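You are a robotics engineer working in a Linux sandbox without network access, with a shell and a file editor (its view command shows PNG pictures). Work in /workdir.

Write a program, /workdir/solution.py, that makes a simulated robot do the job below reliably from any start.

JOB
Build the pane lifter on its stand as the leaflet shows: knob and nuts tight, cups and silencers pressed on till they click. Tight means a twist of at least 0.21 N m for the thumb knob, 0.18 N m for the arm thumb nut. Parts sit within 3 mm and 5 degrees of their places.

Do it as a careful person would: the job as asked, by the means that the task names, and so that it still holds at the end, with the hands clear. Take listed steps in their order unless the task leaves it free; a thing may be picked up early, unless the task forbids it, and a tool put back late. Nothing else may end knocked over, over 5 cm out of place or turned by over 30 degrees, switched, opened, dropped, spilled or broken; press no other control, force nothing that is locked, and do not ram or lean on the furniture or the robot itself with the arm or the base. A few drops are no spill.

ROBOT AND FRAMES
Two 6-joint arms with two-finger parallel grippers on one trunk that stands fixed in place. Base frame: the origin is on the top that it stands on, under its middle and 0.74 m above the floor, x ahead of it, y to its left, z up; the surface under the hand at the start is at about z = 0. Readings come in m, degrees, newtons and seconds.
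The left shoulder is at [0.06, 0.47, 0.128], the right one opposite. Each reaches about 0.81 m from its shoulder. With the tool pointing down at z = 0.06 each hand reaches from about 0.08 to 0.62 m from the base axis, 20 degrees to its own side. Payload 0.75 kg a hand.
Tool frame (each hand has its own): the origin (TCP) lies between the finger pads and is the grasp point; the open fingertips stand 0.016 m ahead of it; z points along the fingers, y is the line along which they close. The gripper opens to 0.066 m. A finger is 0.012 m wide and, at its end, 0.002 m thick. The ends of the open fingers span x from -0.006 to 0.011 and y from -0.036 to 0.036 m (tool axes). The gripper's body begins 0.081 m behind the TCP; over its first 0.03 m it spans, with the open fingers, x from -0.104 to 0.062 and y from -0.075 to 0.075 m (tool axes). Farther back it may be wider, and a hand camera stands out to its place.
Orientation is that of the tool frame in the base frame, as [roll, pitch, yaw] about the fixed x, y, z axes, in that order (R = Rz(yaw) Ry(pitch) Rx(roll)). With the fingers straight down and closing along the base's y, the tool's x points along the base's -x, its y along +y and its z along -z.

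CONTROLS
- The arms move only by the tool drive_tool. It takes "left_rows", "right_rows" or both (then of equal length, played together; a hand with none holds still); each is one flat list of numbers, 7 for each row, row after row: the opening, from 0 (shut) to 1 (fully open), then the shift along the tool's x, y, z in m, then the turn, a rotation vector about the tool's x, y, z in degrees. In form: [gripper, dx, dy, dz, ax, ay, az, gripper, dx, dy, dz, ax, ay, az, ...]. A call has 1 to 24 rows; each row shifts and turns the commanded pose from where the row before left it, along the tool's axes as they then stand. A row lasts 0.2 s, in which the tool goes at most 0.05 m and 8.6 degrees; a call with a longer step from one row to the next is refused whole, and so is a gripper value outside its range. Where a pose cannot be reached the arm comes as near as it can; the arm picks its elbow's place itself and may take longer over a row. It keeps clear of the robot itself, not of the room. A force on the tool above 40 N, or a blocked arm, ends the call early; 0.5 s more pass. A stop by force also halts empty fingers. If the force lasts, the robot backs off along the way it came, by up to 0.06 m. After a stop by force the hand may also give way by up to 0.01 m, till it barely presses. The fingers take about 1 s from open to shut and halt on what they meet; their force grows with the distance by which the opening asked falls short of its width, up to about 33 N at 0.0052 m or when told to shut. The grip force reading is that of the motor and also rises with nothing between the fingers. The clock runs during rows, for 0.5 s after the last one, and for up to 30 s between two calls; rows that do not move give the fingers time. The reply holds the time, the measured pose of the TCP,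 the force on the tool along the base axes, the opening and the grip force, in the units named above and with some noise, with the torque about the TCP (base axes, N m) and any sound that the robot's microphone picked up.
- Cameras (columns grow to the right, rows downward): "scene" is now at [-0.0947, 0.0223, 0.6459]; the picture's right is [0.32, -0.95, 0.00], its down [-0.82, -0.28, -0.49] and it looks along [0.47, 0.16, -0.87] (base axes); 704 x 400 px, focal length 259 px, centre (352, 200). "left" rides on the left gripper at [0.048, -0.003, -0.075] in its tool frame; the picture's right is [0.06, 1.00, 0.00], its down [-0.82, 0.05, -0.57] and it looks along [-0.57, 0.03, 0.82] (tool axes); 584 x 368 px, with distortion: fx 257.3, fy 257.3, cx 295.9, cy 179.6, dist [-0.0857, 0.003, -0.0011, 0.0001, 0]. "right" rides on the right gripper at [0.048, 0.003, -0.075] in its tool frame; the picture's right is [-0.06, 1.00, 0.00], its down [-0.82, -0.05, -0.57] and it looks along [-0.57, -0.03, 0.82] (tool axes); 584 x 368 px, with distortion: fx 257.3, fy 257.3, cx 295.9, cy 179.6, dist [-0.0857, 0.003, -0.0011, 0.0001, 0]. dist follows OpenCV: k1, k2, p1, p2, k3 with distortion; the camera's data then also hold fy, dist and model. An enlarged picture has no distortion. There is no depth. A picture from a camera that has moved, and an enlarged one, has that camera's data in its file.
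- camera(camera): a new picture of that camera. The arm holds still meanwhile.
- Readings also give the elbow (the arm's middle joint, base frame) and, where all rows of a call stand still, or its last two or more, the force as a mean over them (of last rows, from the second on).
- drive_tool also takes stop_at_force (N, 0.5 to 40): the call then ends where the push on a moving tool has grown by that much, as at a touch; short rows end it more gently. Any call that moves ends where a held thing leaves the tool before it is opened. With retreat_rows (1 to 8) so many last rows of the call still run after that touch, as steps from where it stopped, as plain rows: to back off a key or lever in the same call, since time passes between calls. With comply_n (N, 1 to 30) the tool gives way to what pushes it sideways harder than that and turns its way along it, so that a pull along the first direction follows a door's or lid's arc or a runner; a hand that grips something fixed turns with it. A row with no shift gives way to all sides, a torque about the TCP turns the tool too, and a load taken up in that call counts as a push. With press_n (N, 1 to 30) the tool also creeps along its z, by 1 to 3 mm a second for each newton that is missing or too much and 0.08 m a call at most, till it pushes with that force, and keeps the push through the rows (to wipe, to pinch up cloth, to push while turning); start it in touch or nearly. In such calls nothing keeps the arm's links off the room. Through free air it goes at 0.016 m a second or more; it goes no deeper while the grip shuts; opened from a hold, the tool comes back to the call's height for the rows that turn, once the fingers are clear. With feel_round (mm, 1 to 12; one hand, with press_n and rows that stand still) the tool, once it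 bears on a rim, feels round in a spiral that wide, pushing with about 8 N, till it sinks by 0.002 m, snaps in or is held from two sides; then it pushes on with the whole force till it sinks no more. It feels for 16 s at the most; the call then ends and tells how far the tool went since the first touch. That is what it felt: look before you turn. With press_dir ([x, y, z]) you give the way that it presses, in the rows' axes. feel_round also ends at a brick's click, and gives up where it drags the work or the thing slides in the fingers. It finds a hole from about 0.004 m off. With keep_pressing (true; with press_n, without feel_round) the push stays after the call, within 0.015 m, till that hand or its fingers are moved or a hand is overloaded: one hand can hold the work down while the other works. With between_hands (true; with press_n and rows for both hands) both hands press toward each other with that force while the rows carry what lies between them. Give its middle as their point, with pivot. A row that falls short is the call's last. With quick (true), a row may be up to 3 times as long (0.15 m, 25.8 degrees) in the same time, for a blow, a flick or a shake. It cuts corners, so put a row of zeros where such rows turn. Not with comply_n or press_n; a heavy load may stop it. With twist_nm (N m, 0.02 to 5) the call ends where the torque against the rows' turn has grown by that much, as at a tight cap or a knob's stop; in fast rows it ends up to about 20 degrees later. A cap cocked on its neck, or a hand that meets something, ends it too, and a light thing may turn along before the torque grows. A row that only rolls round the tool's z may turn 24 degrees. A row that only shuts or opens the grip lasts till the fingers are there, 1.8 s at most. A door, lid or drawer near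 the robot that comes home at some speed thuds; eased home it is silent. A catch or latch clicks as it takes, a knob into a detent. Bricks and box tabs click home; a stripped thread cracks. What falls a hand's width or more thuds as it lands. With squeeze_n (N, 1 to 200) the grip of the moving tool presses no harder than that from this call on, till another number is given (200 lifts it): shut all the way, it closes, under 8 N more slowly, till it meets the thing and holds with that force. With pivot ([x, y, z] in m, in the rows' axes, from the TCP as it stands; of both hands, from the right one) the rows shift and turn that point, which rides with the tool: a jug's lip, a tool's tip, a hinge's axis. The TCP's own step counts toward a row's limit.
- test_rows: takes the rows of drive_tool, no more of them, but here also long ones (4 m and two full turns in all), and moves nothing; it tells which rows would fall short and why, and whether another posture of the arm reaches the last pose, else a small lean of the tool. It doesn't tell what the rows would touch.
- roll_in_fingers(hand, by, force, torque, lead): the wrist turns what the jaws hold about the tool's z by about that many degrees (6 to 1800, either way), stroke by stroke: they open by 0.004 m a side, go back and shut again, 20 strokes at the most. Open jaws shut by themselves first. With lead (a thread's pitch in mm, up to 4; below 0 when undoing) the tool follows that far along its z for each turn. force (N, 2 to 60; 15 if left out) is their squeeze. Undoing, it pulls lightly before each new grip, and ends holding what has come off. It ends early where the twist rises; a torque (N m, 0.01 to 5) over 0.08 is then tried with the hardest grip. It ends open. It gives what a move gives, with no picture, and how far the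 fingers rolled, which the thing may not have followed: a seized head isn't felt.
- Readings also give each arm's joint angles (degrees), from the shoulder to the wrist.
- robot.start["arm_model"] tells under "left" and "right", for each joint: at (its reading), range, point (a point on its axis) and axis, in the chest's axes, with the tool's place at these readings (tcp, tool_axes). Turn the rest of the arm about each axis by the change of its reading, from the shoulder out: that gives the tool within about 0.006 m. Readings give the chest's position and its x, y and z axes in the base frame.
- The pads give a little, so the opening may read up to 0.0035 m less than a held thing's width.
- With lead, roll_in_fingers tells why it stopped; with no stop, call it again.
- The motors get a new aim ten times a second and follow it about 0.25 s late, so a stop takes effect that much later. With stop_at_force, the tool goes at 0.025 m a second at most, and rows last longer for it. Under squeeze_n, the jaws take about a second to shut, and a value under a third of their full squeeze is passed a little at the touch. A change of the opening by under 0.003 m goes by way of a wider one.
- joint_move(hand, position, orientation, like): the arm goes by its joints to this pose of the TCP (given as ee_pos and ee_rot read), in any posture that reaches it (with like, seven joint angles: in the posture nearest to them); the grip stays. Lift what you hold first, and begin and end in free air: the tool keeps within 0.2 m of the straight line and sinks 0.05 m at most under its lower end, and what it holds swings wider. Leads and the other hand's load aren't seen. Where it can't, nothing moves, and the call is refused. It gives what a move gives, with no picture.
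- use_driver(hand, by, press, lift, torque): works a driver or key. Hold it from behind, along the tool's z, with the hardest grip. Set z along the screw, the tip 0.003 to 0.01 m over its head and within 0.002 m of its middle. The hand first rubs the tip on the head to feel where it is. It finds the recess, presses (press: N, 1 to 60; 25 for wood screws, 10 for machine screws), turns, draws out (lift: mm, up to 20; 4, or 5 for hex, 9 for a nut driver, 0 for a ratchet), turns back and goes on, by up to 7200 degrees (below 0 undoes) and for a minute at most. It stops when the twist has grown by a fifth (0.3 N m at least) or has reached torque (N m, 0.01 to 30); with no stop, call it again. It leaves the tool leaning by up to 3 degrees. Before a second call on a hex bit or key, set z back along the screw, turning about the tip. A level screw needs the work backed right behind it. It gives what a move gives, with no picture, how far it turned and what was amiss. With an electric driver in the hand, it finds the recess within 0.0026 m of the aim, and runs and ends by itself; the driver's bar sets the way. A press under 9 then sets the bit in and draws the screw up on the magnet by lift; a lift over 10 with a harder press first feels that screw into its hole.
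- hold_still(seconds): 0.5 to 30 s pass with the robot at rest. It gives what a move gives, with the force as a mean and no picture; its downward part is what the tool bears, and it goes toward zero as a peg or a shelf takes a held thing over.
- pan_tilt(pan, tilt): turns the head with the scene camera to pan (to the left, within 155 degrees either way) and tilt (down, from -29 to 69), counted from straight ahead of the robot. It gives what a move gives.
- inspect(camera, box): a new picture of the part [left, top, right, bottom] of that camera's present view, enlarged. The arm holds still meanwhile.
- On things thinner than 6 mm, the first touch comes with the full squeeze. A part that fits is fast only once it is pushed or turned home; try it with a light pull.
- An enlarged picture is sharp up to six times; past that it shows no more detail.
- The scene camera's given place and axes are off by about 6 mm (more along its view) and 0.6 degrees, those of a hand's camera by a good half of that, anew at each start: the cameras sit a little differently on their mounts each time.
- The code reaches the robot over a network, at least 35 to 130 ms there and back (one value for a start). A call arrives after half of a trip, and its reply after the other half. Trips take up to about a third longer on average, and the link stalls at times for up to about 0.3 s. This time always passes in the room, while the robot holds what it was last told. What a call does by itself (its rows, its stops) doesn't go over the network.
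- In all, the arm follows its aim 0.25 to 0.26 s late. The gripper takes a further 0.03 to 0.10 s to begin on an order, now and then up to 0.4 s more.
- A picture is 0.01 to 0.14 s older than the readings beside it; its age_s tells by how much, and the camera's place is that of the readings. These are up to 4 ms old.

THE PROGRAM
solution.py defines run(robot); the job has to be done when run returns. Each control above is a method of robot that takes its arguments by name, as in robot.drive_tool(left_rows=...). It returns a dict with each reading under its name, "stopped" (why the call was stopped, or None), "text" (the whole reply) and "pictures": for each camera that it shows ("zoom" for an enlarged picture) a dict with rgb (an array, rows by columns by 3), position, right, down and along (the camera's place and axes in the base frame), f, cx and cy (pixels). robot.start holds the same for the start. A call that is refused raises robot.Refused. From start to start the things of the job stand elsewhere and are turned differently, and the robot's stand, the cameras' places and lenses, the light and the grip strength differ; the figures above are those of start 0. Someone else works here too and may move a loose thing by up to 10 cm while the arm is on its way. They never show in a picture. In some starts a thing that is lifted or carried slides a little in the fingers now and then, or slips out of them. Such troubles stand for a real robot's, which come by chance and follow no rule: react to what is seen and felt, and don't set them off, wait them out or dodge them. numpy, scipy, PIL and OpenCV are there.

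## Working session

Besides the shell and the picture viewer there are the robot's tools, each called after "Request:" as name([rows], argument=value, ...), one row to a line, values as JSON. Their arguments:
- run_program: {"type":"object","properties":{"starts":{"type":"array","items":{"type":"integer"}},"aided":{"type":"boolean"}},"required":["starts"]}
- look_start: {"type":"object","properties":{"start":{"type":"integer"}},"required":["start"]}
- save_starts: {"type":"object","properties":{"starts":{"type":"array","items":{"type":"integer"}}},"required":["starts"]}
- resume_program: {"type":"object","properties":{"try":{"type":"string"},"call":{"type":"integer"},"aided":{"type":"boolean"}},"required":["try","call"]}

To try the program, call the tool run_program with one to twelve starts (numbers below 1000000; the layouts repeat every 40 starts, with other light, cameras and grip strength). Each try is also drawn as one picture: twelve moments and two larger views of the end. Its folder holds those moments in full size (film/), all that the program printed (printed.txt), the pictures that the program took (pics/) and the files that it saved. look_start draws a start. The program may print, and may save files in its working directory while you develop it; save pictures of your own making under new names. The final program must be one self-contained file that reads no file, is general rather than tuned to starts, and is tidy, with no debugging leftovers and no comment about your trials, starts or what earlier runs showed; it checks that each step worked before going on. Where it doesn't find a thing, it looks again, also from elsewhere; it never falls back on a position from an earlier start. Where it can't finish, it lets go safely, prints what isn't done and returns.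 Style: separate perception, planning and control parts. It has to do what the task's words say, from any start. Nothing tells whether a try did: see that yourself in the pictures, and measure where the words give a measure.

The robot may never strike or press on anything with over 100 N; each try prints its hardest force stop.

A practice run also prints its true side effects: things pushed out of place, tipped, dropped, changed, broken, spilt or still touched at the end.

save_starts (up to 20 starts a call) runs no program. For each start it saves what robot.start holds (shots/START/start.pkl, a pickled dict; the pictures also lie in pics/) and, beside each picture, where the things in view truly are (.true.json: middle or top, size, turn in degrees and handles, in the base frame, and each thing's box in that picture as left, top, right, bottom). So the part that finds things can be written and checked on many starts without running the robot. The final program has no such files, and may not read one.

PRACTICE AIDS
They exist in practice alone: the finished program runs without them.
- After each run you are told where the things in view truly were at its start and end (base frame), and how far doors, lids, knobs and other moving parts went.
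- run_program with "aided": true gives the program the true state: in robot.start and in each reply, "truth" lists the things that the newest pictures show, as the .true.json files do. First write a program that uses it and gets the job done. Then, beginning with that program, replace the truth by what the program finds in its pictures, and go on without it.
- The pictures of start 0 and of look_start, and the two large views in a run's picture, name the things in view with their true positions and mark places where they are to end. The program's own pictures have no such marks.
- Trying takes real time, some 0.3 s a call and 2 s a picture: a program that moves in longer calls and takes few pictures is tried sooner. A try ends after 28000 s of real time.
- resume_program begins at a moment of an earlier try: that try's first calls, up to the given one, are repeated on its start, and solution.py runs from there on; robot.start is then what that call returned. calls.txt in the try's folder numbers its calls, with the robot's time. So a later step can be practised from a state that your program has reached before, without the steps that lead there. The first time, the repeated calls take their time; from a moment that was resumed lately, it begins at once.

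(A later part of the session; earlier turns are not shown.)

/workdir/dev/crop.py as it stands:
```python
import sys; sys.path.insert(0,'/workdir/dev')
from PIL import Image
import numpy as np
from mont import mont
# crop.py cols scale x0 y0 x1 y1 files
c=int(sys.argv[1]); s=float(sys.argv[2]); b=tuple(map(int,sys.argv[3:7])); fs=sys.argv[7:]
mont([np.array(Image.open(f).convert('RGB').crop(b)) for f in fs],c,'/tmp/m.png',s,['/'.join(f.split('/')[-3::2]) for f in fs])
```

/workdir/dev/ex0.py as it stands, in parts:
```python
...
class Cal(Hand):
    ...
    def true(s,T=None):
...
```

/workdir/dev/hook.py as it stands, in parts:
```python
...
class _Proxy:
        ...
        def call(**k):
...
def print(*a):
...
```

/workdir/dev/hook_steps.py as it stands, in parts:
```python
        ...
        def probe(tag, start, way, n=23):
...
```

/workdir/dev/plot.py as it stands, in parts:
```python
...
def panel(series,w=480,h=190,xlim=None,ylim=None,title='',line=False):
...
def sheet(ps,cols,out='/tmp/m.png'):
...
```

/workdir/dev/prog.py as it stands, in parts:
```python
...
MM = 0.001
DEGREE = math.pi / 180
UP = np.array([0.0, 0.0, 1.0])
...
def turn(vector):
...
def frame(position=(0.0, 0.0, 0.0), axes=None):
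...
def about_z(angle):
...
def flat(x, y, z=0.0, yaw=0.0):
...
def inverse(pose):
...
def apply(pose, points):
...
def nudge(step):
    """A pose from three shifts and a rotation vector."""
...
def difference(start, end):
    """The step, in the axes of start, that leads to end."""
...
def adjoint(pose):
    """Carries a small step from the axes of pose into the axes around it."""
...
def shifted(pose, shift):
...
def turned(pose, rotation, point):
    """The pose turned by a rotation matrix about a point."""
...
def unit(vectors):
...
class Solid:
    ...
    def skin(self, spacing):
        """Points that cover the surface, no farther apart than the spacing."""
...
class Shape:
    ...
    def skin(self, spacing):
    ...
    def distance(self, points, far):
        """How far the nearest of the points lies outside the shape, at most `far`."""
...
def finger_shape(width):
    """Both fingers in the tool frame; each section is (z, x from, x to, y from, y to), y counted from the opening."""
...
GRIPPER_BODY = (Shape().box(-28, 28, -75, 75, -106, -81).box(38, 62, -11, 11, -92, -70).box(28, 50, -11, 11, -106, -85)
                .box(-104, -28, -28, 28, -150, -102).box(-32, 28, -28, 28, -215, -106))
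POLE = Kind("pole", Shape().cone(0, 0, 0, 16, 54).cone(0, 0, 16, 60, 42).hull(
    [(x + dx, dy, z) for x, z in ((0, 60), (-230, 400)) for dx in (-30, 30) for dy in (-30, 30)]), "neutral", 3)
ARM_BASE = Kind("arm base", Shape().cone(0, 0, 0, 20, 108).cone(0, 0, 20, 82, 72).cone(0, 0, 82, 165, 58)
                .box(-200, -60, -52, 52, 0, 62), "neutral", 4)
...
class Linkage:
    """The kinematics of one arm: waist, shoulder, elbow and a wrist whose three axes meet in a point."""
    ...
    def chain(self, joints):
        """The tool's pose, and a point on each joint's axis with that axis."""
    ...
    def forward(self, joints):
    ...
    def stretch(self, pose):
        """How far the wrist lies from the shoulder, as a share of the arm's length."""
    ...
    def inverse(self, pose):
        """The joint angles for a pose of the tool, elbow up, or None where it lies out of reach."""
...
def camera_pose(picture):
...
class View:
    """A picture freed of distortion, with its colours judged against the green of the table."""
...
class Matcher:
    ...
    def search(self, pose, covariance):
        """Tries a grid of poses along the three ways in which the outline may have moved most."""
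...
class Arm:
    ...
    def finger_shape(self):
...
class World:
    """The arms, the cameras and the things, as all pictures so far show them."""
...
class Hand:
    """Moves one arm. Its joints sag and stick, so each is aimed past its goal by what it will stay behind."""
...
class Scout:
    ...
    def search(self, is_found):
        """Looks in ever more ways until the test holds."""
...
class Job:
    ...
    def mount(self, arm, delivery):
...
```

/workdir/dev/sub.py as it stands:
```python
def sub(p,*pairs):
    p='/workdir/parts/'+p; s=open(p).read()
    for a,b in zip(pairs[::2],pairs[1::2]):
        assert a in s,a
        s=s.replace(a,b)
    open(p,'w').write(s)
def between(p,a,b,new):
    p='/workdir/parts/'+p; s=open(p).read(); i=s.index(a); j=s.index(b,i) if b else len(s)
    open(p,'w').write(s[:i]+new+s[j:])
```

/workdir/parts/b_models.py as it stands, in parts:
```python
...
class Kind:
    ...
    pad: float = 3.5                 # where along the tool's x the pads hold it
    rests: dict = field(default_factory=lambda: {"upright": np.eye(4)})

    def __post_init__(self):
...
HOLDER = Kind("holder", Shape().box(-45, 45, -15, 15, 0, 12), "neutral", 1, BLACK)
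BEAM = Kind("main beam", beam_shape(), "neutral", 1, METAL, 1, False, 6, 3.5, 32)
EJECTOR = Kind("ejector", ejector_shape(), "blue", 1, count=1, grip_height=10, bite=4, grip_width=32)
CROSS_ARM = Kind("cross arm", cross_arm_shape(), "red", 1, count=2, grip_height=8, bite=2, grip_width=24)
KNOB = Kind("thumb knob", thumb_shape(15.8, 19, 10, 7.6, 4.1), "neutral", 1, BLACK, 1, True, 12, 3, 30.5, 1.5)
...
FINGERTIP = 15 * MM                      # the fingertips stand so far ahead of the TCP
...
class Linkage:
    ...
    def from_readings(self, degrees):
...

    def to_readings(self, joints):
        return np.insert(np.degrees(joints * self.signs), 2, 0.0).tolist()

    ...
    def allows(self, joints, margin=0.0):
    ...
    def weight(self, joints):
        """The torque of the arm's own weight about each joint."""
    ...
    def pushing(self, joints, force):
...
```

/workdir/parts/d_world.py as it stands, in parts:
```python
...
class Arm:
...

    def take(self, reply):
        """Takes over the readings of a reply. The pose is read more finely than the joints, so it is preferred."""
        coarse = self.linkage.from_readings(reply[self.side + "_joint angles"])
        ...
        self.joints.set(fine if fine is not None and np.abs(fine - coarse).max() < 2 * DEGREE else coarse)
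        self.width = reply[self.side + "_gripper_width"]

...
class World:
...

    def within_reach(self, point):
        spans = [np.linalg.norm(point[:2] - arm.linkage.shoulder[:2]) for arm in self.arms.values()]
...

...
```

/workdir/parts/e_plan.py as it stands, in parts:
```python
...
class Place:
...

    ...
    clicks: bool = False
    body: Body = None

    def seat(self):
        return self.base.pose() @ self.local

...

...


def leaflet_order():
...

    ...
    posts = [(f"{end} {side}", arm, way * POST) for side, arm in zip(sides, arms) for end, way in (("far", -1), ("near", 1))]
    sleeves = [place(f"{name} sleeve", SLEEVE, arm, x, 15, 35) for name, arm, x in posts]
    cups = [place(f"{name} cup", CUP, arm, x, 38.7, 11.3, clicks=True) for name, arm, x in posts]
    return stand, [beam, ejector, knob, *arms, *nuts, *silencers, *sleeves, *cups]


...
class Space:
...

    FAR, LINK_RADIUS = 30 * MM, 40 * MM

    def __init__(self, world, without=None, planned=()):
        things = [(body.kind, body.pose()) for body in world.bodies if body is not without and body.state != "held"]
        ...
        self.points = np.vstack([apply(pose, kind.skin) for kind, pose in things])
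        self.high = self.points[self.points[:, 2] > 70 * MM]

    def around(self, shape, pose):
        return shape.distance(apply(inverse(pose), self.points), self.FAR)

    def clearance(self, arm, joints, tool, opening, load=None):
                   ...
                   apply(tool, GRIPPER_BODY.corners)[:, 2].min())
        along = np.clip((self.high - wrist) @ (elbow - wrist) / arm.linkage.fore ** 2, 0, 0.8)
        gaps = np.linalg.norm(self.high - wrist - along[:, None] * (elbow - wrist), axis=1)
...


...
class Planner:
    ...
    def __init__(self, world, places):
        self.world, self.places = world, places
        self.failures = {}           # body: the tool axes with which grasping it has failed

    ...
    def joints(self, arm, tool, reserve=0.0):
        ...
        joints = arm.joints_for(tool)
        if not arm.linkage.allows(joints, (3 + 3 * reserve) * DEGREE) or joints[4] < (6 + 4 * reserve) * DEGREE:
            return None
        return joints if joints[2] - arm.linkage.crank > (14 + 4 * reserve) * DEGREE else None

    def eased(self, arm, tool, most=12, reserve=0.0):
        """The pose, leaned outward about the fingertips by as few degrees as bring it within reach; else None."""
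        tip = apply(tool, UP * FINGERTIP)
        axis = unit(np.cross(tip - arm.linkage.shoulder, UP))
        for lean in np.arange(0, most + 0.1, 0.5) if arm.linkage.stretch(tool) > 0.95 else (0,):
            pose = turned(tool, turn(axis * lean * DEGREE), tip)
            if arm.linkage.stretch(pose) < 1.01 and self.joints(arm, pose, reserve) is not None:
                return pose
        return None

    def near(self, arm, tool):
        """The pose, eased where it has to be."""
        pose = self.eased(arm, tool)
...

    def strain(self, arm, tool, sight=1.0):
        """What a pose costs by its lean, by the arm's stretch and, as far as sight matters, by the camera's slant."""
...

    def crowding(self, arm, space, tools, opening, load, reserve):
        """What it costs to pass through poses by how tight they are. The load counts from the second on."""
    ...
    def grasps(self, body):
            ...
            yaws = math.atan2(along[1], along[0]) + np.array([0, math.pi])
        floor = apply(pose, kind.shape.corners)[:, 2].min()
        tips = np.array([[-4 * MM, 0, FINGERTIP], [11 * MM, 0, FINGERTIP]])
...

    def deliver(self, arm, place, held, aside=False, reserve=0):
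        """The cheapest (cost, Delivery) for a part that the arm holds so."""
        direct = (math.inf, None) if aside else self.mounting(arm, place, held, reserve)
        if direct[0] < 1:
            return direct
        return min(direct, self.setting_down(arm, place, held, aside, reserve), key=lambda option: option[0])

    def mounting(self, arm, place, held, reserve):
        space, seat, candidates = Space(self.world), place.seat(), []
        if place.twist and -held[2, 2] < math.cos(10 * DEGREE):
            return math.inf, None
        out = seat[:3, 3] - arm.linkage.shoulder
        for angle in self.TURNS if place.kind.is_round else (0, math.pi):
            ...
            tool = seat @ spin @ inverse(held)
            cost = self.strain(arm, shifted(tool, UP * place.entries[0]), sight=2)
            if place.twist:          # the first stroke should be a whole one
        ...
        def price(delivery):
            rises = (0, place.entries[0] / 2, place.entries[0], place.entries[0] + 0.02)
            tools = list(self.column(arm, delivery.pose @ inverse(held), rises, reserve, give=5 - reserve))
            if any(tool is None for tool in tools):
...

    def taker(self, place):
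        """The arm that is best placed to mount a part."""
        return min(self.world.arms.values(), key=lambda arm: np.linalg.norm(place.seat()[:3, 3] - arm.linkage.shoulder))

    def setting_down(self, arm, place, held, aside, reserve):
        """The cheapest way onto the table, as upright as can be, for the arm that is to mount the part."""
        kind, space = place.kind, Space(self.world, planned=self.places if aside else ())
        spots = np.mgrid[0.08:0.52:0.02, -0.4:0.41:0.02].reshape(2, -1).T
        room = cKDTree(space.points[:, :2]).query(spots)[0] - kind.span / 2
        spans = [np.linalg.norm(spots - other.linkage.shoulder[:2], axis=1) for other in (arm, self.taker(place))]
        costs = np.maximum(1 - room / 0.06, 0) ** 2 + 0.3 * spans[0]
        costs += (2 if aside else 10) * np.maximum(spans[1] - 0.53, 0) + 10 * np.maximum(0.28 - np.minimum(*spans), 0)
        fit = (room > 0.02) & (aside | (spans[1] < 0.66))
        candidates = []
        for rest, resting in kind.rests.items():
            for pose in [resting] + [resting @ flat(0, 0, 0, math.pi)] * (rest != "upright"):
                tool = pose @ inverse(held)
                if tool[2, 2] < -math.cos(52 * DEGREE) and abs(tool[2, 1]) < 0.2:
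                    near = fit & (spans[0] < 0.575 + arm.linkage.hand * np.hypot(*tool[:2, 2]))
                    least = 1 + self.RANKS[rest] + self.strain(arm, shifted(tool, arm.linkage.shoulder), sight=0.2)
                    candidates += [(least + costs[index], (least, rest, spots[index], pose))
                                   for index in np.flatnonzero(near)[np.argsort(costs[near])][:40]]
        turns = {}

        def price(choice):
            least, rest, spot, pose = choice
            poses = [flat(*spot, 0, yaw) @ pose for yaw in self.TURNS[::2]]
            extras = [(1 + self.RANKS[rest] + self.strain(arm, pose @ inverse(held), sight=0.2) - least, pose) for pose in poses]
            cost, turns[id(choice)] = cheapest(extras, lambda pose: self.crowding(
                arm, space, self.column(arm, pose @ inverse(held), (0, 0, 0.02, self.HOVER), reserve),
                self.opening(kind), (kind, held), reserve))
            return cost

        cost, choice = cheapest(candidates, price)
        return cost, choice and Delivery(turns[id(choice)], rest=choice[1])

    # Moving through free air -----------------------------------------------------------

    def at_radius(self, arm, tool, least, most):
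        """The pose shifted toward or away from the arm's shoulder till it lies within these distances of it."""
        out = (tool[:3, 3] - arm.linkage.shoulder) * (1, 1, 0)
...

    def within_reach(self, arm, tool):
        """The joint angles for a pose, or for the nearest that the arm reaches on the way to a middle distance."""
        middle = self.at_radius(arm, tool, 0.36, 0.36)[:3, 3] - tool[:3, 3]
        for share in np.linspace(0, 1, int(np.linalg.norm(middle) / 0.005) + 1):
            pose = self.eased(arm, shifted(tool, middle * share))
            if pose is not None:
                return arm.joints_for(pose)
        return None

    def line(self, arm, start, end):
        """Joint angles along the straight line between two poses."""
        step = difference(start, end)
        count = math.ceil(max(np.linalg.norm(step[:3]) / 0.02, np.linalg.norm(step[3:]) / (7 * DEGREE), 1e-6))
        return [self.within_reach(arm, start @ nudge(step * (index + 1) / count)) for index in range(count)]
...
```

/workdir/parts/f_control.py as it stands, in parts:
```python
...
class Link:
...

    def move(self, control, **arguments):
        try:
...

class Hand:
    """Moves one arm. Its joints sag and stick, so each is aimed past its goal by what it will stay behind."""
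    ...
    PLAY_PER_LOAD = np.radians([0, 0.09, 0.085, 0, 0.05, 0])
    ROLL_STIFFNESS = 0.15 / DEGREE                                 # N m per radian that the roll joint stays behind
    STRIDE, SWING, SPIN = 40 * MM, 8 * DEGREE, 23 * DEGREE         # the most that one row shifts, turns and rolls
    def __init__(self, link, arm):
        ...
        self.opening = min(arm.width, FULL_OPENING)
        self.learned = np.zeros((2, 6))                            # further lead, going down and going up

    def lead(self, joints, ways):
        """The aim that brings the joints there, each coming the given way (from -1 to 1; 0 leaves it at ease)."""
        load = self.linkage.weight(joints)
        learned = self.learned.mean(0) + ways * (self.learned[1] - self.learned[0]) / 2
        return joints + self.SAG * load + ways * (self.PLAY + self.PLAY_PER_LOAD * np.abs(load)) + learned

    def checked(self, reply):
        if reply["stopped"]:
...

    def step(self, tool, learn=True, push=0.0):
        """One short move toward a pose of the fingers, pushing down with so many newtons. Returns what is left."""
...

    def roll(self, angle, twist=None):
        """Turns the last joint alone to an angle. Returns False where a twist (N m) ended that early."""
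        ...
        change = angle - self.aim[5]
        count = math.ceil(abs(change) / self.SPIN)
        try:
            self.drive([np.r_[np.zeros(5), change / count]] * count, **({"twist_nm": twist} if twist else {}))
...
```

View /tmp/m.png

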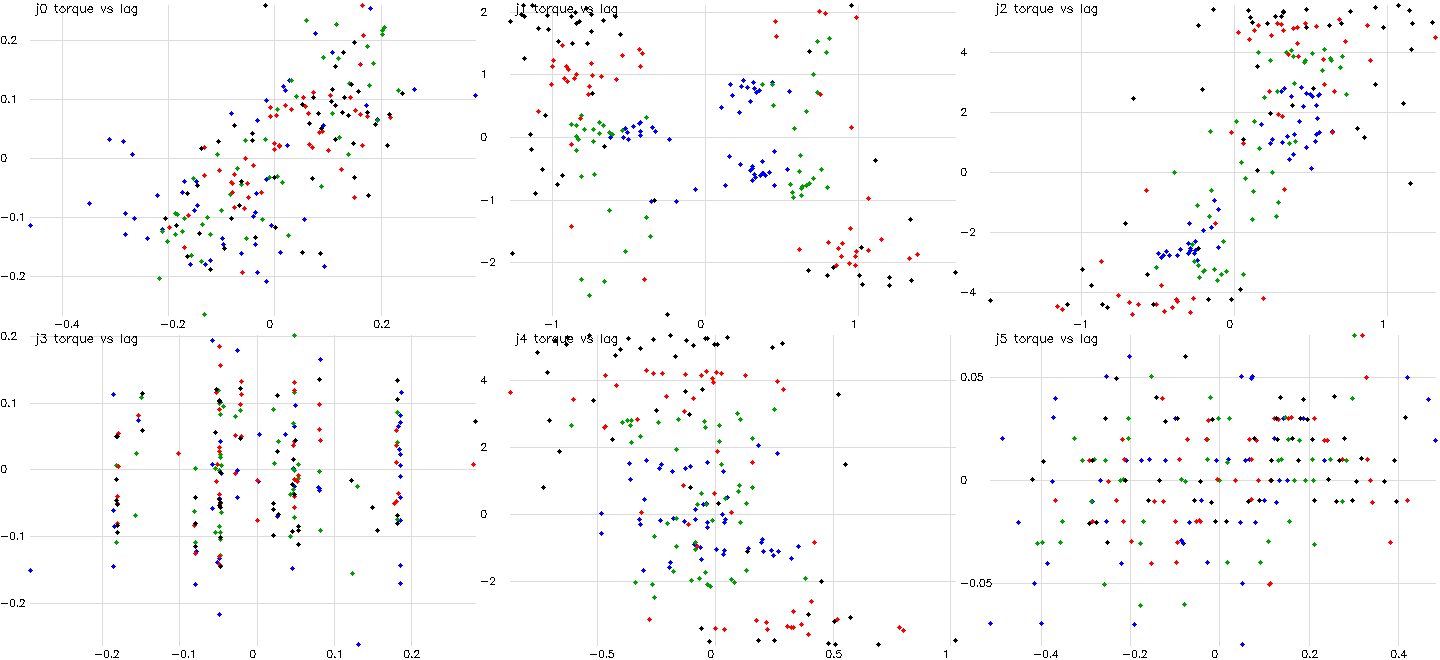

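```bash
cd /workdir; cat > dev/s6.py <<'E'
import pickle,numpy as np,sys,glob; sys.path.insert(0,'dev')
from plot import *
from prog import *
np.set_printoptions(precision=2,suppress=True,linewidth=200)
st=pickle.load(open('shots/0/start.pkl','rb')); K={s:Linkage(st['arm_model'][s],np.array(st['chest position'])) for s in ('left','right')}
ps=[]
for run in ('034','035'):
    L=[e for f in glob.glob(f'runs/{run}_start*/steps.pkl') for e in pickle.load(open(f,'rb'))]
    rows=[]
    for e in L:
        if not np.all(np.abs(e['q']-e['q0'])[[1,2,4]]>.12*DEGREE) or np.abs(e['q']-e['q0']).max()>3*DEGREE: continue
        k=K[e['side']]; w=np.sign(e['q']-e['q0']); true=e['q']+Hand.SAG*e['load']+w*(Hand.PLAY+Hand.PLAY_PER_LOAD*np.abs(e['load']))*[0,1,1,0,.4,0]
        true[[0,3,5]]=e['aim'][[0,3,5]]
        def c(q):
            T=k.forward(q); return np.r_[(about_z(-q[0])@(T[:3,3]-k.shoulder))[[0,2]]*1000,np.degrees(q[1]+q[2]+q[4])]
        rows.append(np.r_[e['r'],c(true)-c(e['aim']),c(e['aim'])-c(e['a0']),c(e['aim'])])
    R=np.array(rows); S=[R[R[:,0]==r] for r in (.25,.45,.53,.555) if (R[:,0]==r).any()]
    for s in S: print(run,s[0,0],len(s),s[:,1:4].mean(0),s[:,1:4].std(0))
    for a,b,t in ((4,1,'res r vs step r'),(5,1,'res r vs step z'),(5,2,'res z vs step z'),(1,3,'res pitch vs res r')):
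        ps.append(panel([(s[:,a],s[:,b]) for s in S],title=run+' '+t,w=370,h=300))
sheet(ps,4)
E
python3 dev/s6.py
```

```text
034 0.25 84 [0.19 0.05 0.02] [0.68 0.66 0.2 ]
034 0.45 84 [ 0.25  0.05 -0.01] [0.65 0.6  0.18]
034 0.53 99 [ 0.09  0.1  -0.06] [0.59 1.04 0.22]
034 0.555 116 [-0.01  0.31 -0.05] [0.71 1.93 0.28]
035 0.45 51 [ 0.2   0.11 -0.05] [1.06 1.14 0.2 ]
035 0.555 103 [ 0.01 -0.41  0.02] [0.86 3.01 0.4 ]
```

View /tmp/m.png

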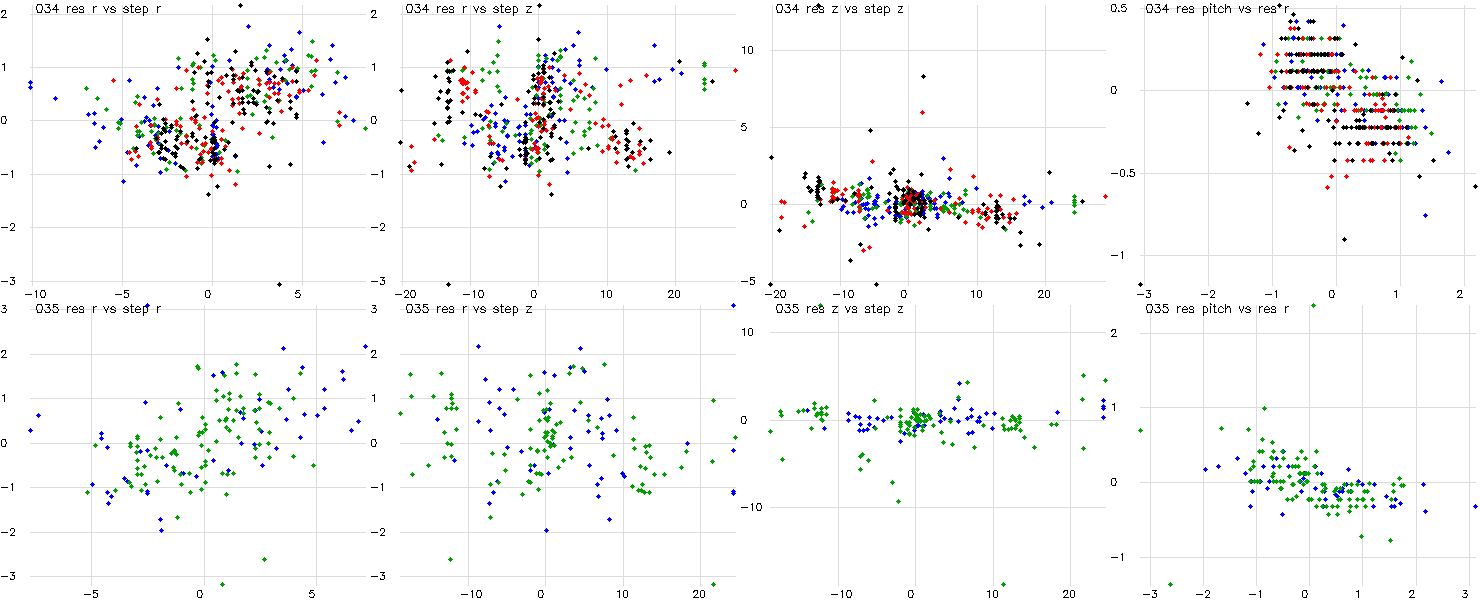

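```bash
cd /workdir; cat > dev/s7.py <<'E'
import pickle,numpy as np,sys,glob; sys.path.insert(0,'dev')
from prog import *
from scipy.optimize import least_squares
np.set_printoptions(precision=3,suppress=True,linewidth=200)
st=pickle.load(open('shots/0/start.pkl','rb')); K={s:Linkage(st['arm_model'][s],np.array(st['chest position'])) for s in ('left','right')}
G={}
for f in glob.glob(f'runs/034_start*/steps.pkl'):
    for e in pickle.load(open(f,'rb')):
        if np.abs(e['q']-e['q0']).max()<3*DEGREE: G.setdefault((f[9:16],e['side']),[]).append(e)
def pack(L):
    J=[]
    for e in L:
        T,P,A=K[e['side']].chain(e['q']); J.append(about_z(-e['q'][0])@np.cross(A,T[:3,3]-P).T*1000*DEGREE)
    return [np.array(J)]+[np.degrees([e[k] for e in L]) for k in ('q0','aim','q')]+[np.array([e['load'] for e in L])]
def resid(x,D):
    J,q0,aim,q,load=D
    sag=np.array([0,x[0],x[1],0,-.3,0])*load+np.array([0,x[9],x[10],0,x[11],0]); play=np.r_[x[2:7],.17]+np.array([0,x[7],x[8],0,.05,0])*np.abs(load)
    p=np.clip(q0,aim-sag-play,aim-sag+play)
    return np.einsum('nij,nj->ni',J,q-p)
x0=np.array([-.16,-.15,.1,.2,.2,.08,.2,.09,.085,0,0,0])
D=pack(sum(G.values(),[])); print('now',resid(x0,D).std(0),np.median(np.abs(resid(x0,D)),0))
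fit=lambda D,x0,w:least_squares(lambda x:np.r_[resid(x,D).ravel(),(x-x0)*w],x0,loss='soft_l1',f_scale=.7).x
x=fit(D,x0,np.array([5,30,1,1,1,1,1,5,30,1,1,1])); print(x,resid(x,D).std(0),np.median(np.abs(resid(x,D)),0))
for k,L in G.items():
    d=pack(L); y=fit(d,x,np.array([30,100,5,5,5,5,5,30,100,5,5,5])); print(k,y-x,resid(x,d).std(0),resid(y,d).std(0),np.median(np.abs(resid(y,d)),0))
R=resid(x,D); print('lag1 corr',[np.corrcoef(R[1:,i],R[:-1,i])[0,1].round(2) for i in range(3)])
E
python3 dev/s7.py; cat > dev/s8.py <<'E'
import pickle,re,sys; sys.path.insert(0,'dev')
from prog import *
P=pickle.load(open('runs/035_start0/probe.pkl','rb'))
for tag,start,way,text in P:
    m=re.search(r'row (\d+): the arm would meet.*?short by ([\d.]+)',text)
    if not m: print(tag,'-' if 'short' not in text else text[:90],end=' | '); continue
    k=int(m.group(1)); pole=tag[0]=='pole'; T=shifted(start,way*.008*(k-1.5)); base=frame() if pole else flat(.06,-.47); sh=(POLE if pole else ARM_BASE).shape
    pts=apply(base,sh.skin(.005)); q=apply(inverse(T),pts)
    print(tag,'r%.0f'%(np.linalg.norm((T-base)[:2,3])*1000),'f%.0f b%.0f'%(finger_shape(.046).distance(q,.2)*1000,GRIPPER_BODY.distance(q,.2)*1000),end=' | ')
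E
python3 dev/s8.py
```

```text
now [0.499 0.498 0.93 ] [0.298 0.305 0.5  ]
[-0.153 -0.158  0.155  0.153  0.254  0.097  0.128  0.095  0.045 -0.06   0.075 -0.005] [0.437 0.381 0.824] [0.267 0.224 0.383]
('start11', 'left') [-0.001  0.001  0.023 -0.001 -0.026  0.021 -0.017 -0.002 -0.001 -0.044  0.077 -0.075] [0.413 0.316 0.515] [0.389 0.298 0.478] [0.26  0.171 0.273]
('start11', 'right') [-0.    -0.     0.025 -0.036  0.05  -0.02   0.032  0.005  0.     0.003 -0.009 -0.011] [0.425 0.375 0.727] [0.41  0.337 0.692] [0.246 0.213 0.318]
('start0/', 'left') [ 0.    -0.001 -0.015  0.045 -0.042  0.007  0.015 -0.002 -0.001  0.013 -0.027  0.04 ] [0.477 0.31  1.031] [0.433 0.301 0.931] [0.272 0.169 0.387]
('start0/', 'right') [ 0.005  0.    -0.001  0.004  0.025 -0.043 -0.024 -0.005 -0.    -0.042  0.015 -0.01 ] [0.451 0.38  0.956] [0.421 0.373 0.863] [0.277 0.225 0.399]
('start18', 'left') [ 0.001 -0.    -0.018  0.027 -0.025  0.02  -0.046 -0.003 -0.001 -0.018  0.002 -0.006] [0.402 0.401 0.774] [0.384 0.384 0.755] [0.201 0.222 0.288]
('start18', 'right') [-0.002 -0.    -0.029 -0.032  0.012  0.018  0.018  0.006 -0.     0.006  0.007 -0.027] [0.431 0.453 0.822] [0.429 0.41  0.823] [0.243 0.241 0.333]
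lag1 corr [np.float64(0.02), np.float64(0.13), np.float64(-0.0)]
(-60, 0, 0) r132 f13 b13 | (-60, 0, 20) r196 f45 b36 | (-60, 0, -20) r116 f-1 b19 | (-60, 0, 40) right hand would fall short: row 1, 2, 3, 4, 10, 11, 12, 13, 14, 15, 16, 17, 18, 19, 20, 2 | (-60, 0, -40) r116 f-1 b40 | (-60, 45, 0) r172 f26 b26 | (-60, 45, 20) r180 f21 b17 | (-60, 45, -20) r156 f15 b41 | (-60, 45, 40) r212 f30 b19 | (-60, 45, -40) r148 f10 b49 | (-60, 90, 0) r172 f31 b26 | (-60, 90, 20) r164 f23 b21 | (-60, 90, -20) r172 f30 b26 | (-60, 90, 40) r172 f26 b28 | (-60, 90, -40) r180 f31 b34 | (-60, 135, 0) r156 f19 b24 | (-60, 135, 20) r140 f7 b17 | (-60, 135, -20) r196 f29 b26 | (-60, 135, 40) r132 f1 b28 | (-60, 135, -40) r212 f32 b14 | (-60, 160, 0) r148 f26 b-10 | (-60, 160, 20) r124 f4 b1 | (-60, 160, -20) r244 f72 b26 | (-60, 160, 40) r116 f-2 b28 | (-60, 160, -40) r268 f65 b18 | (-60, -90, 0) r172 f31 b26 | (-60, -90, 20) r172 f30 b26 | (-60, -90, -20) r172 f30 b26 | (-60, -90, 40) r180 f31 b34 | (-60, -90, -40) r172 f26 b28 | (0, 0, 0) r132 f15 b12 | (0, 0, 20) r196 f47 b35 | (0, 0, -20) r116 f-0 b20 | (0, 0, 40) r204 f39 b-6 | (0, 0, -40) r116 f0 b40 | (0, 45, 0) r172 f28 b26 | (0, 45, 20) r180 f21 b16 | (0, 45, -20) r156 f16 b41 | (0, 45, 40) r204 f26 b14 | (0, 45, -40) r140 f4 b44 | (0, 90, 0) r172 f31 b25 | (0, 90, 20) r172 f30 b27 | (0, 90, -20) r164 f24 b21 | (0, 90, 40) r180 f29 b34 | (0, 90, -40) r172 f25 b28 | (0, 135, 0) r172 f30 b26 | (0, 135, 20) r156 f21 b27 | (0, 135, -20) r196 f29 b27 | (0, 135, 40) r140 f7 b32 | (0, 135, -40) r212 f32 b15 | (0, 160, 0) r148 f25 b-11 | (0, 160, 20) r132 f12 b5 | (0, 160, -20) r236 f66 b21 | (0, 160, 40) r124 f1 b33 | (0, 160, -40) r268 f65 b18 | (0, -90, 0) r172 f31 b25 | (0, -90, 20) r164 f24 b21 | (0, -90, -20) r172 f30 b27 | (0, -90, 40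) r172 f25 b28 | (0, -90, -40) r180 f29 b34 | (90, 0, 0) r132 f14 b12 | (90, 0, 20) r196 f45 b35 | (90, 0, -20) r116 f-0 b20 | (90, 0, 40) r212 f42 b-0 | (90, 0, -40) r284 f130 b159 | (90, 45, 0) r172 f27 b26 | (90, 45, 20) r188 f23 b21 | (90, 45, -20) r156 f16 b41 | (90, 45, 40) r212 f29 b20 | (90, 45, -40) r148 f8 b49 | (90, 90, 0) r172 f30 b25 | (90, 90, 20) r164 f24 b20 | (90, 90, -20) r180 f36 b33 | (90, 90, 40) r172 f25 b28 | (90, 90, -40) r180 f29 b34 | (90, 135, 0) right hand would fall short: row 1, 2, 3, 4, 5, 6, 7, 8, 9, 10, 11, 12, 13, 14, 15, 16, 17 | (90, 135, 20) right hand would fall short: row 1, 2, 3, 4, 5, 6, 7, 8, 9, 10, 11, 12, 13, 14, 15, 16, 17 | (90, 135, -20) right hand would fall short: row 1, 2, 3, 4, 5, 6, 7, 8, 9, 10, 11, 12, 13, 14, 15, 16, 17 | (90, 135, 40) right hand would fall short: row 1, 2, 3, 4, 5, 6, 7, 8, 9, 10, 11, 12, 13, 14, 15, 16, 17 | (90, 135, -40) right hand would fall short: row 1, 2, 3, 4, 5, 6, 7, 8, 9, 10, 11, 12, 13, 14, 15, 16, 17 | (90, 160, 0) right hand would fall short: row 1, 2, 3, 4, 5, 6, 7, 8, 9, 10, 11, 12, 13, 14, 15, 16, 17 | (90, 160, 20) right hand would fall short: row 1, 2, 3, 4, 5, 6, 7, 8, 9, 10, 11, 12, 13, 14, 15, 16, 17 | (90, 160, -20) right hand would fall short: row 1, 2, 3, 4, 5, 6, 7, 8, 9, 10, 11, 12, 13, 14, 15, 16, 17 | (90, 160, 40) right hand would fall short: row 1, 2, 3, 4, 5, 6, 7, 8, 9, 10, 11, 12, 13, 14, 15, 16, 17 | (90, 160, -40) r284 f71 b25 | (90, -90, 0) r172 f30 b25 | (90, -90, 20) r180 f36 b33 | (90, -90, -20) r164 f24 b20 | (90, -90, 40) r180 f29 b34 | (90, -90, -40) r172 f25 b28 | ('pole', 0, 0) r76 f12 b6 | ('pole', 0, 90) r100 f10 b16 | ('pole', 0, 180) r116 f50 b17 | ('pole', 0, -90) r100 f10 b16 | ('pole', -45, 0) r84 f17 b2 | ('pole', -45, 90) r100 f10 b3 | ('pole', -45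, 180) r124 f56 b8 | ('pole', -45, -90) right hand would fall short: row 1, 2, 3, 4, 5, 6, 7, 8, 9, 10, 11, 12, 13, 14, 15, 16, 17 | ('pole', -90, 0) right hand would fall short: row 1, 2, 3, 4, 5, 6, 7, 8, 9, 10, 11, 12, 13, 14, 15, 16, 17 | ('pole', -90, 90) r100 f10 b-5 | ('pole', -90, 180) r132 f51 b-2 | ('pole', -90, -90) r100 f10 b-5 | 
```

```bash
cd /workdir; cat > /tmp/t.py <<'E'
import pickle,sys,json; sys.path.insert(0,'dev')
from prog import *
np.set_printoptions(precision=1,suppress=True)
st=pickle.load(open('shots/8/start.pkl','rb')); W=World(st); a=W.arms['right']
p=json.load(open('runs/033_start8/pics/717_right.json')); print(p['position'],p['right'])
T=camera_pose(p)@inverse(a.mount); print(np.degrees(a.linkage.low),np.degrees(a.linkage.high))
for h in (-.012,0,.02,.04,.06): print(np.degrees(a.linkage.inverse(shifted(T,UP*h))),a.linkage.stretch(shifted(T,UP*h)))
E
python3 /tmp/t.py
```

```text
[0.2814, 0.0274, 0.2143] [0.8345, 0.5493, 0.0437]
[-175. -104.    2. -175. -105. -175.] [175.  70. 178. 175. 126. 175.]
[ 62.2  34.3  58.2  -2.5  85.9 115.4] 0.9171013378300518
[ 62.2  34.2  56.1  -2.5  88.2 115.3] 0.9244477997563666
[ 62.2  34.4  52.   -2.5  92.1 115.1] 0.9374940077406738
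[ 62.2  35.   47.1  -2.5  96.4 115. ] 0.9515068300250048
[ 62.2  36.3  41.   -2.5 101.2 114.7] 0.9664442216590025
```

```bash
cd /workdir; ls runs/033_start8/pics | grep json | tail -6 | tr '\n' ' '; ls runs/033_start8/ov | tail -6 | tr '\n' ' '; f=$(ls runs/033_start8/pics/*right.json | tail -1); sed -i "s#runs/033_start8/pics/717_right.json#$f#" /tmp/t.py; python3 /tmp/t.py; python3 dev/mont.py 3 0.8 /tmp/m.png runs/033_start8/ov/{0703,0712,0717}.jpg
```

```text
747_left.json 751_right.json 752_right.json 756_right.json 766_right.json 771_right.json 0694.jpg 0698.jpg 0699.jpg 0703.jpg 0712.jpg 0717.jpg [0.2797, 0.0074, 0.1934] [0.8805, -0.474, 0.0028]
[-175. -104.    2. -175. -105. -175.] [175.  70. 178. 175. 126. 175.]
[  66.3   18.7  106.7  -66.2    4.2 -114.7] 0.6725636535719876
[  66.3   17.5  106.   -46.     5.3 -135. ] 0.677267717612908
[  66.3   15.5  104.5  -28.4    8.  -152.7] 0.6863071802860456
[  66.3   13.7  102.9  -20.1   11.2 -161.2] 0.696794433863422
[  66.3   12.1  101.   -15.4   14.5 -166. ] 0.7086652054201544
```

View /tmp/m.png

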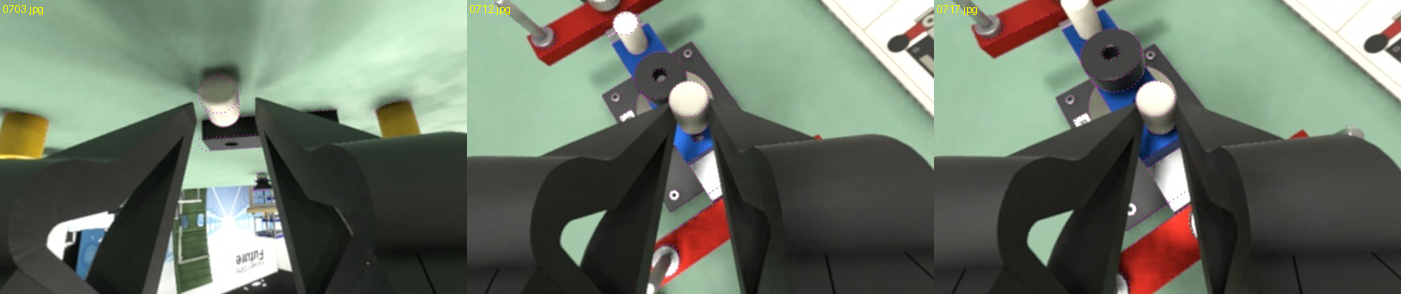

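```bash
cd /workdir; python3 - <<'E'
import sys; sys.path.insert(0,'dev')
from sub import *
# ---- models
sub('b_models.py','''    rests: dict = field(default_factory=lambda: {"upright": np.eye(4)})
''','''    weight: float = 0.0              # in newtons, where it matters
    rests: dict = field(default_factory=lambda: {"upright": np.eye(4)})
''','METAL, 1, False, 6, 3.5, 32)','METAL, 1, False, 6, 3.5, 32, weight=1.5)','bite=4, grip_width=32)','bite=4, grip_width=32, weight=1.0)',
'bite=2, grip_width=24)','bite=2, grip_width=24, weight=0.7)',
'''    def to_readings(''','''    def refined(self, joints, pose):
        """The joint angles that agree best with rounded readings of themselves and of the tool's pose."""
        tool, points, axes = self.chain(joints)
        weights = np.r_[np.ones(3) / (0.06 * MM), np.ones(3) / (0.03 * DEGREE)]
        slopes = weights[:, None] * (adjoint(inverse(tool)) @ np.r_[np.cross(points, axes).T, axes.T])
        stiffness = slopes.T @ slopes + np.eye(6) / (0.03 * DEGREE) ** 2
        return joints + np.linalg.solve(stiffness, slopes.T @ (weights * difference(tool, pose)))

    def to_readings(''')
# ---- world
between('d_world.py','''        """Takes over the readings of a reply.''','''        self.width = reply''','''        joints = self.linkage.from_readings(reply[self.side + "_joint angles"])
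        self.joints.set(self.linkage.refined(joints, self.read_pose(reply)))
''')
# ---- control
between('f_control.py','    def move(self, control','class Hand:','''    def call(self, control, **arguments):
        try:
            reply = getattr(self.robot, control)(**arguments)
        except self.robot.Refused as refusal:
            raise Setback(f"{control} was refused: {refusal}") from refusal
        if reply.get("heard"):
            self.sounds.append(str(reply["heard"]))
        return reply

    def move(self, control, **arguments):
        reply = self.call(control, **arguments)
        for arm in self.world.arms.values():
            arm.take(reply)
        return reply

    def picture(self, camera, box=None):
        if box is None:
            return View(self.call("camera", camera=camera)["pictures"][camera])
        return View(self.call("inspect", camera=camera, box=[int(edge) for edge in box])["pictures"]["zoom"])


''')
between('f_control.py','    SAG = ','    ROLL_STIFF','''    SAG = np.radians([0, -0.162, -0.137, 0, -0.3, 0])              # per N m of weight
    PLAY = np.radians([0.15, 0.15, 0.22, 0.1, 0.13, 0.17])
    PLAY_PER_LOAD = np.radians([0, 0.095, 0.055, 0, 0.05, 0])
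''')
between('f_control.py','        self.learned = np.zeros','    def checked','''
    def lead(self, joints, ways):
        """The aim that brings the joints there, each coming the given way (from -1 to 1; 0 leaves it at ease)."""
        load = self.linkage.weight(joints) + self.linkage.pushing(joints, self.arm.held.kind.weight if self.arm.held else 0)
        return joints + self.SAG * load + ways * (self.PLAY + self.PLAY_PER_LOAD * np.abs(load))

''')
between('f_control.py','    def step(self, tool','    def roll(','''    def step(self, tool, push=0.0):
        """One short move toward a pose of the fingers, pushing down with so many newtons. Returns what is left."""
        goal = self.arm.joints_for(tool)
        if not self.linkage.allows(goal):
            raise Setback(f"the {self.arm.side} arm cannot reach its goal")
        change, at_ease = goal - self.arm.readings, self.lead(goal, 0)
        resting = np.clip((self.aim + change - at_ease) / (self.lead(goal, 1) - at_ease), -0.6, 0.6)
        aim = self.lead(goal, np.where(np.abs(change) > 0.03 * DEGREE, np.sign(change), resting))
        self.set_aim(aim - self.SAG * self.linkage.pushing(goal, push))
        return tool[:3, 3] - self.arm.tool()[:3, 3]

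    def reach(self, tool, aside=0.5 * MM, height=1.2 * MM, tries=4):
        """Brings the fingers to a pose nearby."""
        for _ in range(tries):
            left = self.step(tool)
            if np.hypot(*left[:2]) < aside and abs(left[2]) < height:
                break

    def rub(self, radius):
        """Swings the hand about the wrist, so that the fingertips go round a spiral and come back to its middle."""
        wrist = frame(-UP * self.linkage.hand)
        poses = [np.eye(4)]
        for index, size in enumerate(np.r_[np.linspace(0.3, 1, 21), 0.6, 0.3, 0]):
            swing = size * radius / self.linkage.hand * about_z(index * 50 * DEGREE)[:, 0]
            poses.append(wrist @ frame(axes=turn(swing + UP * size * math.sin(index / 1.7) * DEGREE)) @ inverse(wrist))
        self.drive([difference(start, end) for start, end in zip(poses, poses[1:])])

''')
sub('f_control.py','''        count = math.ceil(abs(change) / self.SPIN)
''','''        count = max(math.ceil(abs(change) / self.SPIN), 1)
''')
# ---- planning
sub('e_plan.py','''    body: Body = None

    def seat''','''    body: Body = None                # the part that has been put there
    is_done: bool = False

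    def seat''','SLEEVE, arm, x, 15, 35)','SLEEVE, arm, x, 15.7, 34.3)','CUP, arm, x, 38.7, 11.3,','CUP, arm, x, 40, 10,',
'''        self.high = self.points[self.points[:, 2] > 70 * MM]
''','''        self.high = self.points[self.points[:, 2] > 70 * MM]
        self.robot = np.vstack([apply(body.pose(), body.kind.skin) for body in world.things(state="robot")])
''','''    FAR, LINK_RADIUS = 30 * MM, 40 * MM
''','''    FAR, LINK_RADIUS = 30 * MM, 40 * MM
    SHY = 26 * MM                    # the robot keeps the gripper's body so far from itself
''','''        along = np.clip((self.high''','''        room = min(room, GRIPPER_BODY.distance(apply(inverse(tool), self.robot), self.FAR + self.SHY) - self.SHY,
                   np.hypot(*(wrist - shoulder)[:2]) - 0.135)
        along = np.clip((self.high''',
'joints[4] < (6 + 4 * reserve) * DEGREE','joints[4] < (12 + 8 * reserve) * DEGREE','> (14 + 4 * reserve) * DEGREE','> (21 + 3 * reserve) * DEGREE')
between('e_plan.py','    def eased(','    def near(','''    def eased(self, arm, tool, most=12, reserve=0.0):
        """The pose, leaned about the fingertips by as few degrees as bring it within reach; else None."""
        tip = apply(tool, UP * FINGERTIP)
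        axis = unit(np.cross(tip - arm.linkage.shoulder, UP))
        way = 1 if arm.linkage.stretch(tool) > 0.95 else -1 if tool[2, 2] > -0.9 else 0
        for lean in way * np.arange(0, most + 0.1, 0.5) if way else (0,):
            pose = turned(tool, turn(axis * lean * DEGREE), tip)
            if arm.linkage.stretch(pose) < 1.01 and self.joints(arm, pose, reserve) is not None:
                return pose
        return None

''')
between('e_plan.py','    def strain(','    def crowding(','''    def strain(self, arm, tool, care=1.0):
        """What a pose costs by its lean and, as far as care is needed, by the arm's stretch and the camera's slant."""
        lean = math.acos(max(min(-tool[2, 2], 1), -1)) / DEGREE
        slant = math.acos(max(min(-tool[2, :3] @ arm.mount[:3, 2], 1), -1)) / DEGREE
        stretch = arm.linkage.stretch(tool)
        if lean > 56 or stretch > 1.03:
            return math.inf
        return 0.3 * (lean / 30) ** 2 + care * (0.4 * (max(slant - 40, 0) / 25) ** 2 + (max(stretch - 0.93, 0) / 0.075) ** 2)

''')
between('e_plan.py','    def deliver(','    def mounting(','''    def deliver(self, arm, place, held, aside=False, reserve=0):
        """The cheapest (cost, Delivery) for a part that the arm holds so."""
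        if aside:
            return self.setting_down(arm, place, held, None, reserve)
        direct = self.mounting(arm, place, held, reserve)
        if direct[0] < 1:
            return direct
        further, taker = self.taker(place)
        cost, delivery = self.setting_down(arm, place, held, taker, reserve)
        return (cost + further, delivery) if cost + further + 0.3 * (1 - reserve) < direct[0] else direct

''')
sub('e_plan.py','place.entries[0]), sight=2)','place.entries[0]), care=2)','''            rises = (0, place.entries[0] / 2, place.entries[0], place.entries[0] + 0.02)
''','''            rises = (0, place.entries[0] / 2, place.entries[0], place.entries[0] + 0.03)
''','''        self.failures = {} ''','''        self.takers = {}             # place: what mounting its part costs at best, and with which arm
        self.failures = {} ''')
between('e_plan.py','    def taker(','    # Moving through','''    def taker(self, place):
        """What it costs at best to mount a part, and the arm that can do so."""
        if place not in self.takers:
            holds = [in_fingers(place.kind, inverse(self.grip(place.kind, np.eye(4), 0, lean))) for lean in self.LEANS[:5]]
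            self.takers[place] = min(((min(self.mounting(arm, place, held, 1)[0] for held in holds), arm)
                                      for arm in self.world.arms.values()), key=lambda option: option[0])
        return self.takers[place]

    def free_spots(self, arm, kind, taker, space):
        """Spots on the table with their costs and distances from the arm's shoulder, the cheapest first."""
        spots = np.mgrid[0.08:0.52:0.02, -0.4:0.41:0.02].reshape(2, -1).T
        room = cKDTree(space.points[:, :2]).query(spots)[0] - kind.span / 2
        own, other = (np.linalg.norm(spots - one.linkage.shoulder[:2], axis=1) for one in (arm, taker or arm))
        costs = np.maximum(1 - room / 0.06, 0) ** 2 + 0.3 * own + 10 * np.maximum(other - 0.52, 0)
        costs += 10 * np.maximum(0.28 - np.minimum(own, other), 0)
        return [(spots[index], costs[index], own[index]) for index in np.argsort(costs)
                if room[index] > 0.02 and other[index] < 0.66]

    def setting_down(self, arm, place, held, taker, reserve):
        """The cheapest way onto the table, as upright as can be: for an arm that takes it again, or else aside."""
        kind, space = place.kind, Space(self.world, planned=() if taker else self.places)
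        spots, candidates = self.free_spots(arm, kind, taker, space), []
        for rest, resting in kind.rests.items():
            for lying in [resting] + [resting @ flat(0, 0, 0, math.pi)] * (rest != "upright"):
                tool = lying @ inverse(held)
                if tool[2, 2] > -math.cos(56 * DEGREE) or abs(tool[2, 1]) > 0.2:
                    continue
                reach = 0.57 + arm.linkage.hand * np.hypot(*tool[:2, 2])
                for spot, cost, _ in [entry for entry in spots if entry[2] < reach][:30]:
                    for yaw in self.TURNS[::2]:
                        pose = flat(*spot, 0, yaw) @ lying
                        strain = self.strain(arm, pose @ inverse(held), care=0.2)
                        candidates.append((1 + self.RANKS[rest] + cost + strain, Delivery(pose, rest=rest)))

        def price(delivery):
            tools = self.column(arm, delivery.pose @ inverse(held), (0, 0, 0.02, self.HOVER), reserve)
            return self.crowding(arm, space, tools, self.opening(kind), (kind, held), reserve)

        return cheapest(candidates, price)

''')
between('e_plan.py','        floor = apply(pose, kind.shape.corners)','    def take(','''        return [self.grip(kind, pose, yaw, lean) for yaw in yaws for lean in self.LEANS]

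    def grip(self, kind, pose, yaw, lean):
        """The tool's pose at a part, with the fingertips clear of what the part lies on."""
        axes = downward(yaw, lean)
        tool = frame(apply(pose, kind.grip_point) - axes @ (kind.pad * MM, 0, FINGERTIP - kind.bite * MM), axes)
        tips = apply(tool, [(-4 * MM, 0, FINGERTIP), (11 * MM, 0, FINGERTIP)])
        return shifted(tool, UP * max(apply(pose, kind.shape.corners)[:, 2].min() + 2.5 * MM - tips[:, 2].min(), 0))

''')
between('e_plan.py','    def within_reach(','    def line(','''    def within_reach(self, arm, tool):
        """The joint angles for a pose, or for the nearest that the arm reaches on the way to an easy one."""
        nearer = self.at_radius(arm, tool, 0.36, 0.36)
        upright = frame(nearer[:3, 3], turn(np.cross(tool[:3, 2], -UP)) @ tool[:3, :3])
        for easy in (nearer, upright):
            step = difference(tool, easy)
            for share in np.linspace(0, 1, int(np.linalg.norm(step * (1, 1, 1, 0.2, 0.2, 0.2)) / 0.005) + 1):
                pose = self.eased(arm, tool @ nudge(step * share))
                if pose is not None:
                    return arm.joints_for(pose)
        return None

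''')
E
grep -n "sight=" parts/*.py
```

```text
(no output)
```

```bash
cd /workdir; python3 dev/crop.py 3 2.4 190 0 400 200 runs/033_start0/ov/{0086,0100,0167}.jpg; grep -h "lower" runs/033_start{8,11,18}/log.txt | awk '{k=$4" "$6; if ($7>$6+3.5) a[k]=a[k]" "$7; n[k]++} END{for(k in n) print k, n[k], a[k]}'
```

```text
14.5 3.5: 20  11.6 11.6 10.3 11.2 11.3 11.3 11.5 11.7 11.9 11.3 11.4 11.1 11.4 11.4 11.5 11.1
6.5 -2.0: 5 
37.5 -2.0: 5  33.2
19.5 -2.0: 3 
26.5 7.0: 5 
13.8 -2.0: 23  2.9 25.7 29.0 29.5 29.5 28.0 28.0 27.2 26.6 26.4 26.5 26.4 26.5 26.1 25.7 25.5 25.5 25.4 25.4 25.2 25.3
11.7 -2.0: 4 
7.0 -3.0: 6  0.9
45.5 20.0: 3 
33.5 8.0: 3 
7.5 -2.0: 3 
11.5 6.0: 6  11.5 11.4 11.4 11.0
```

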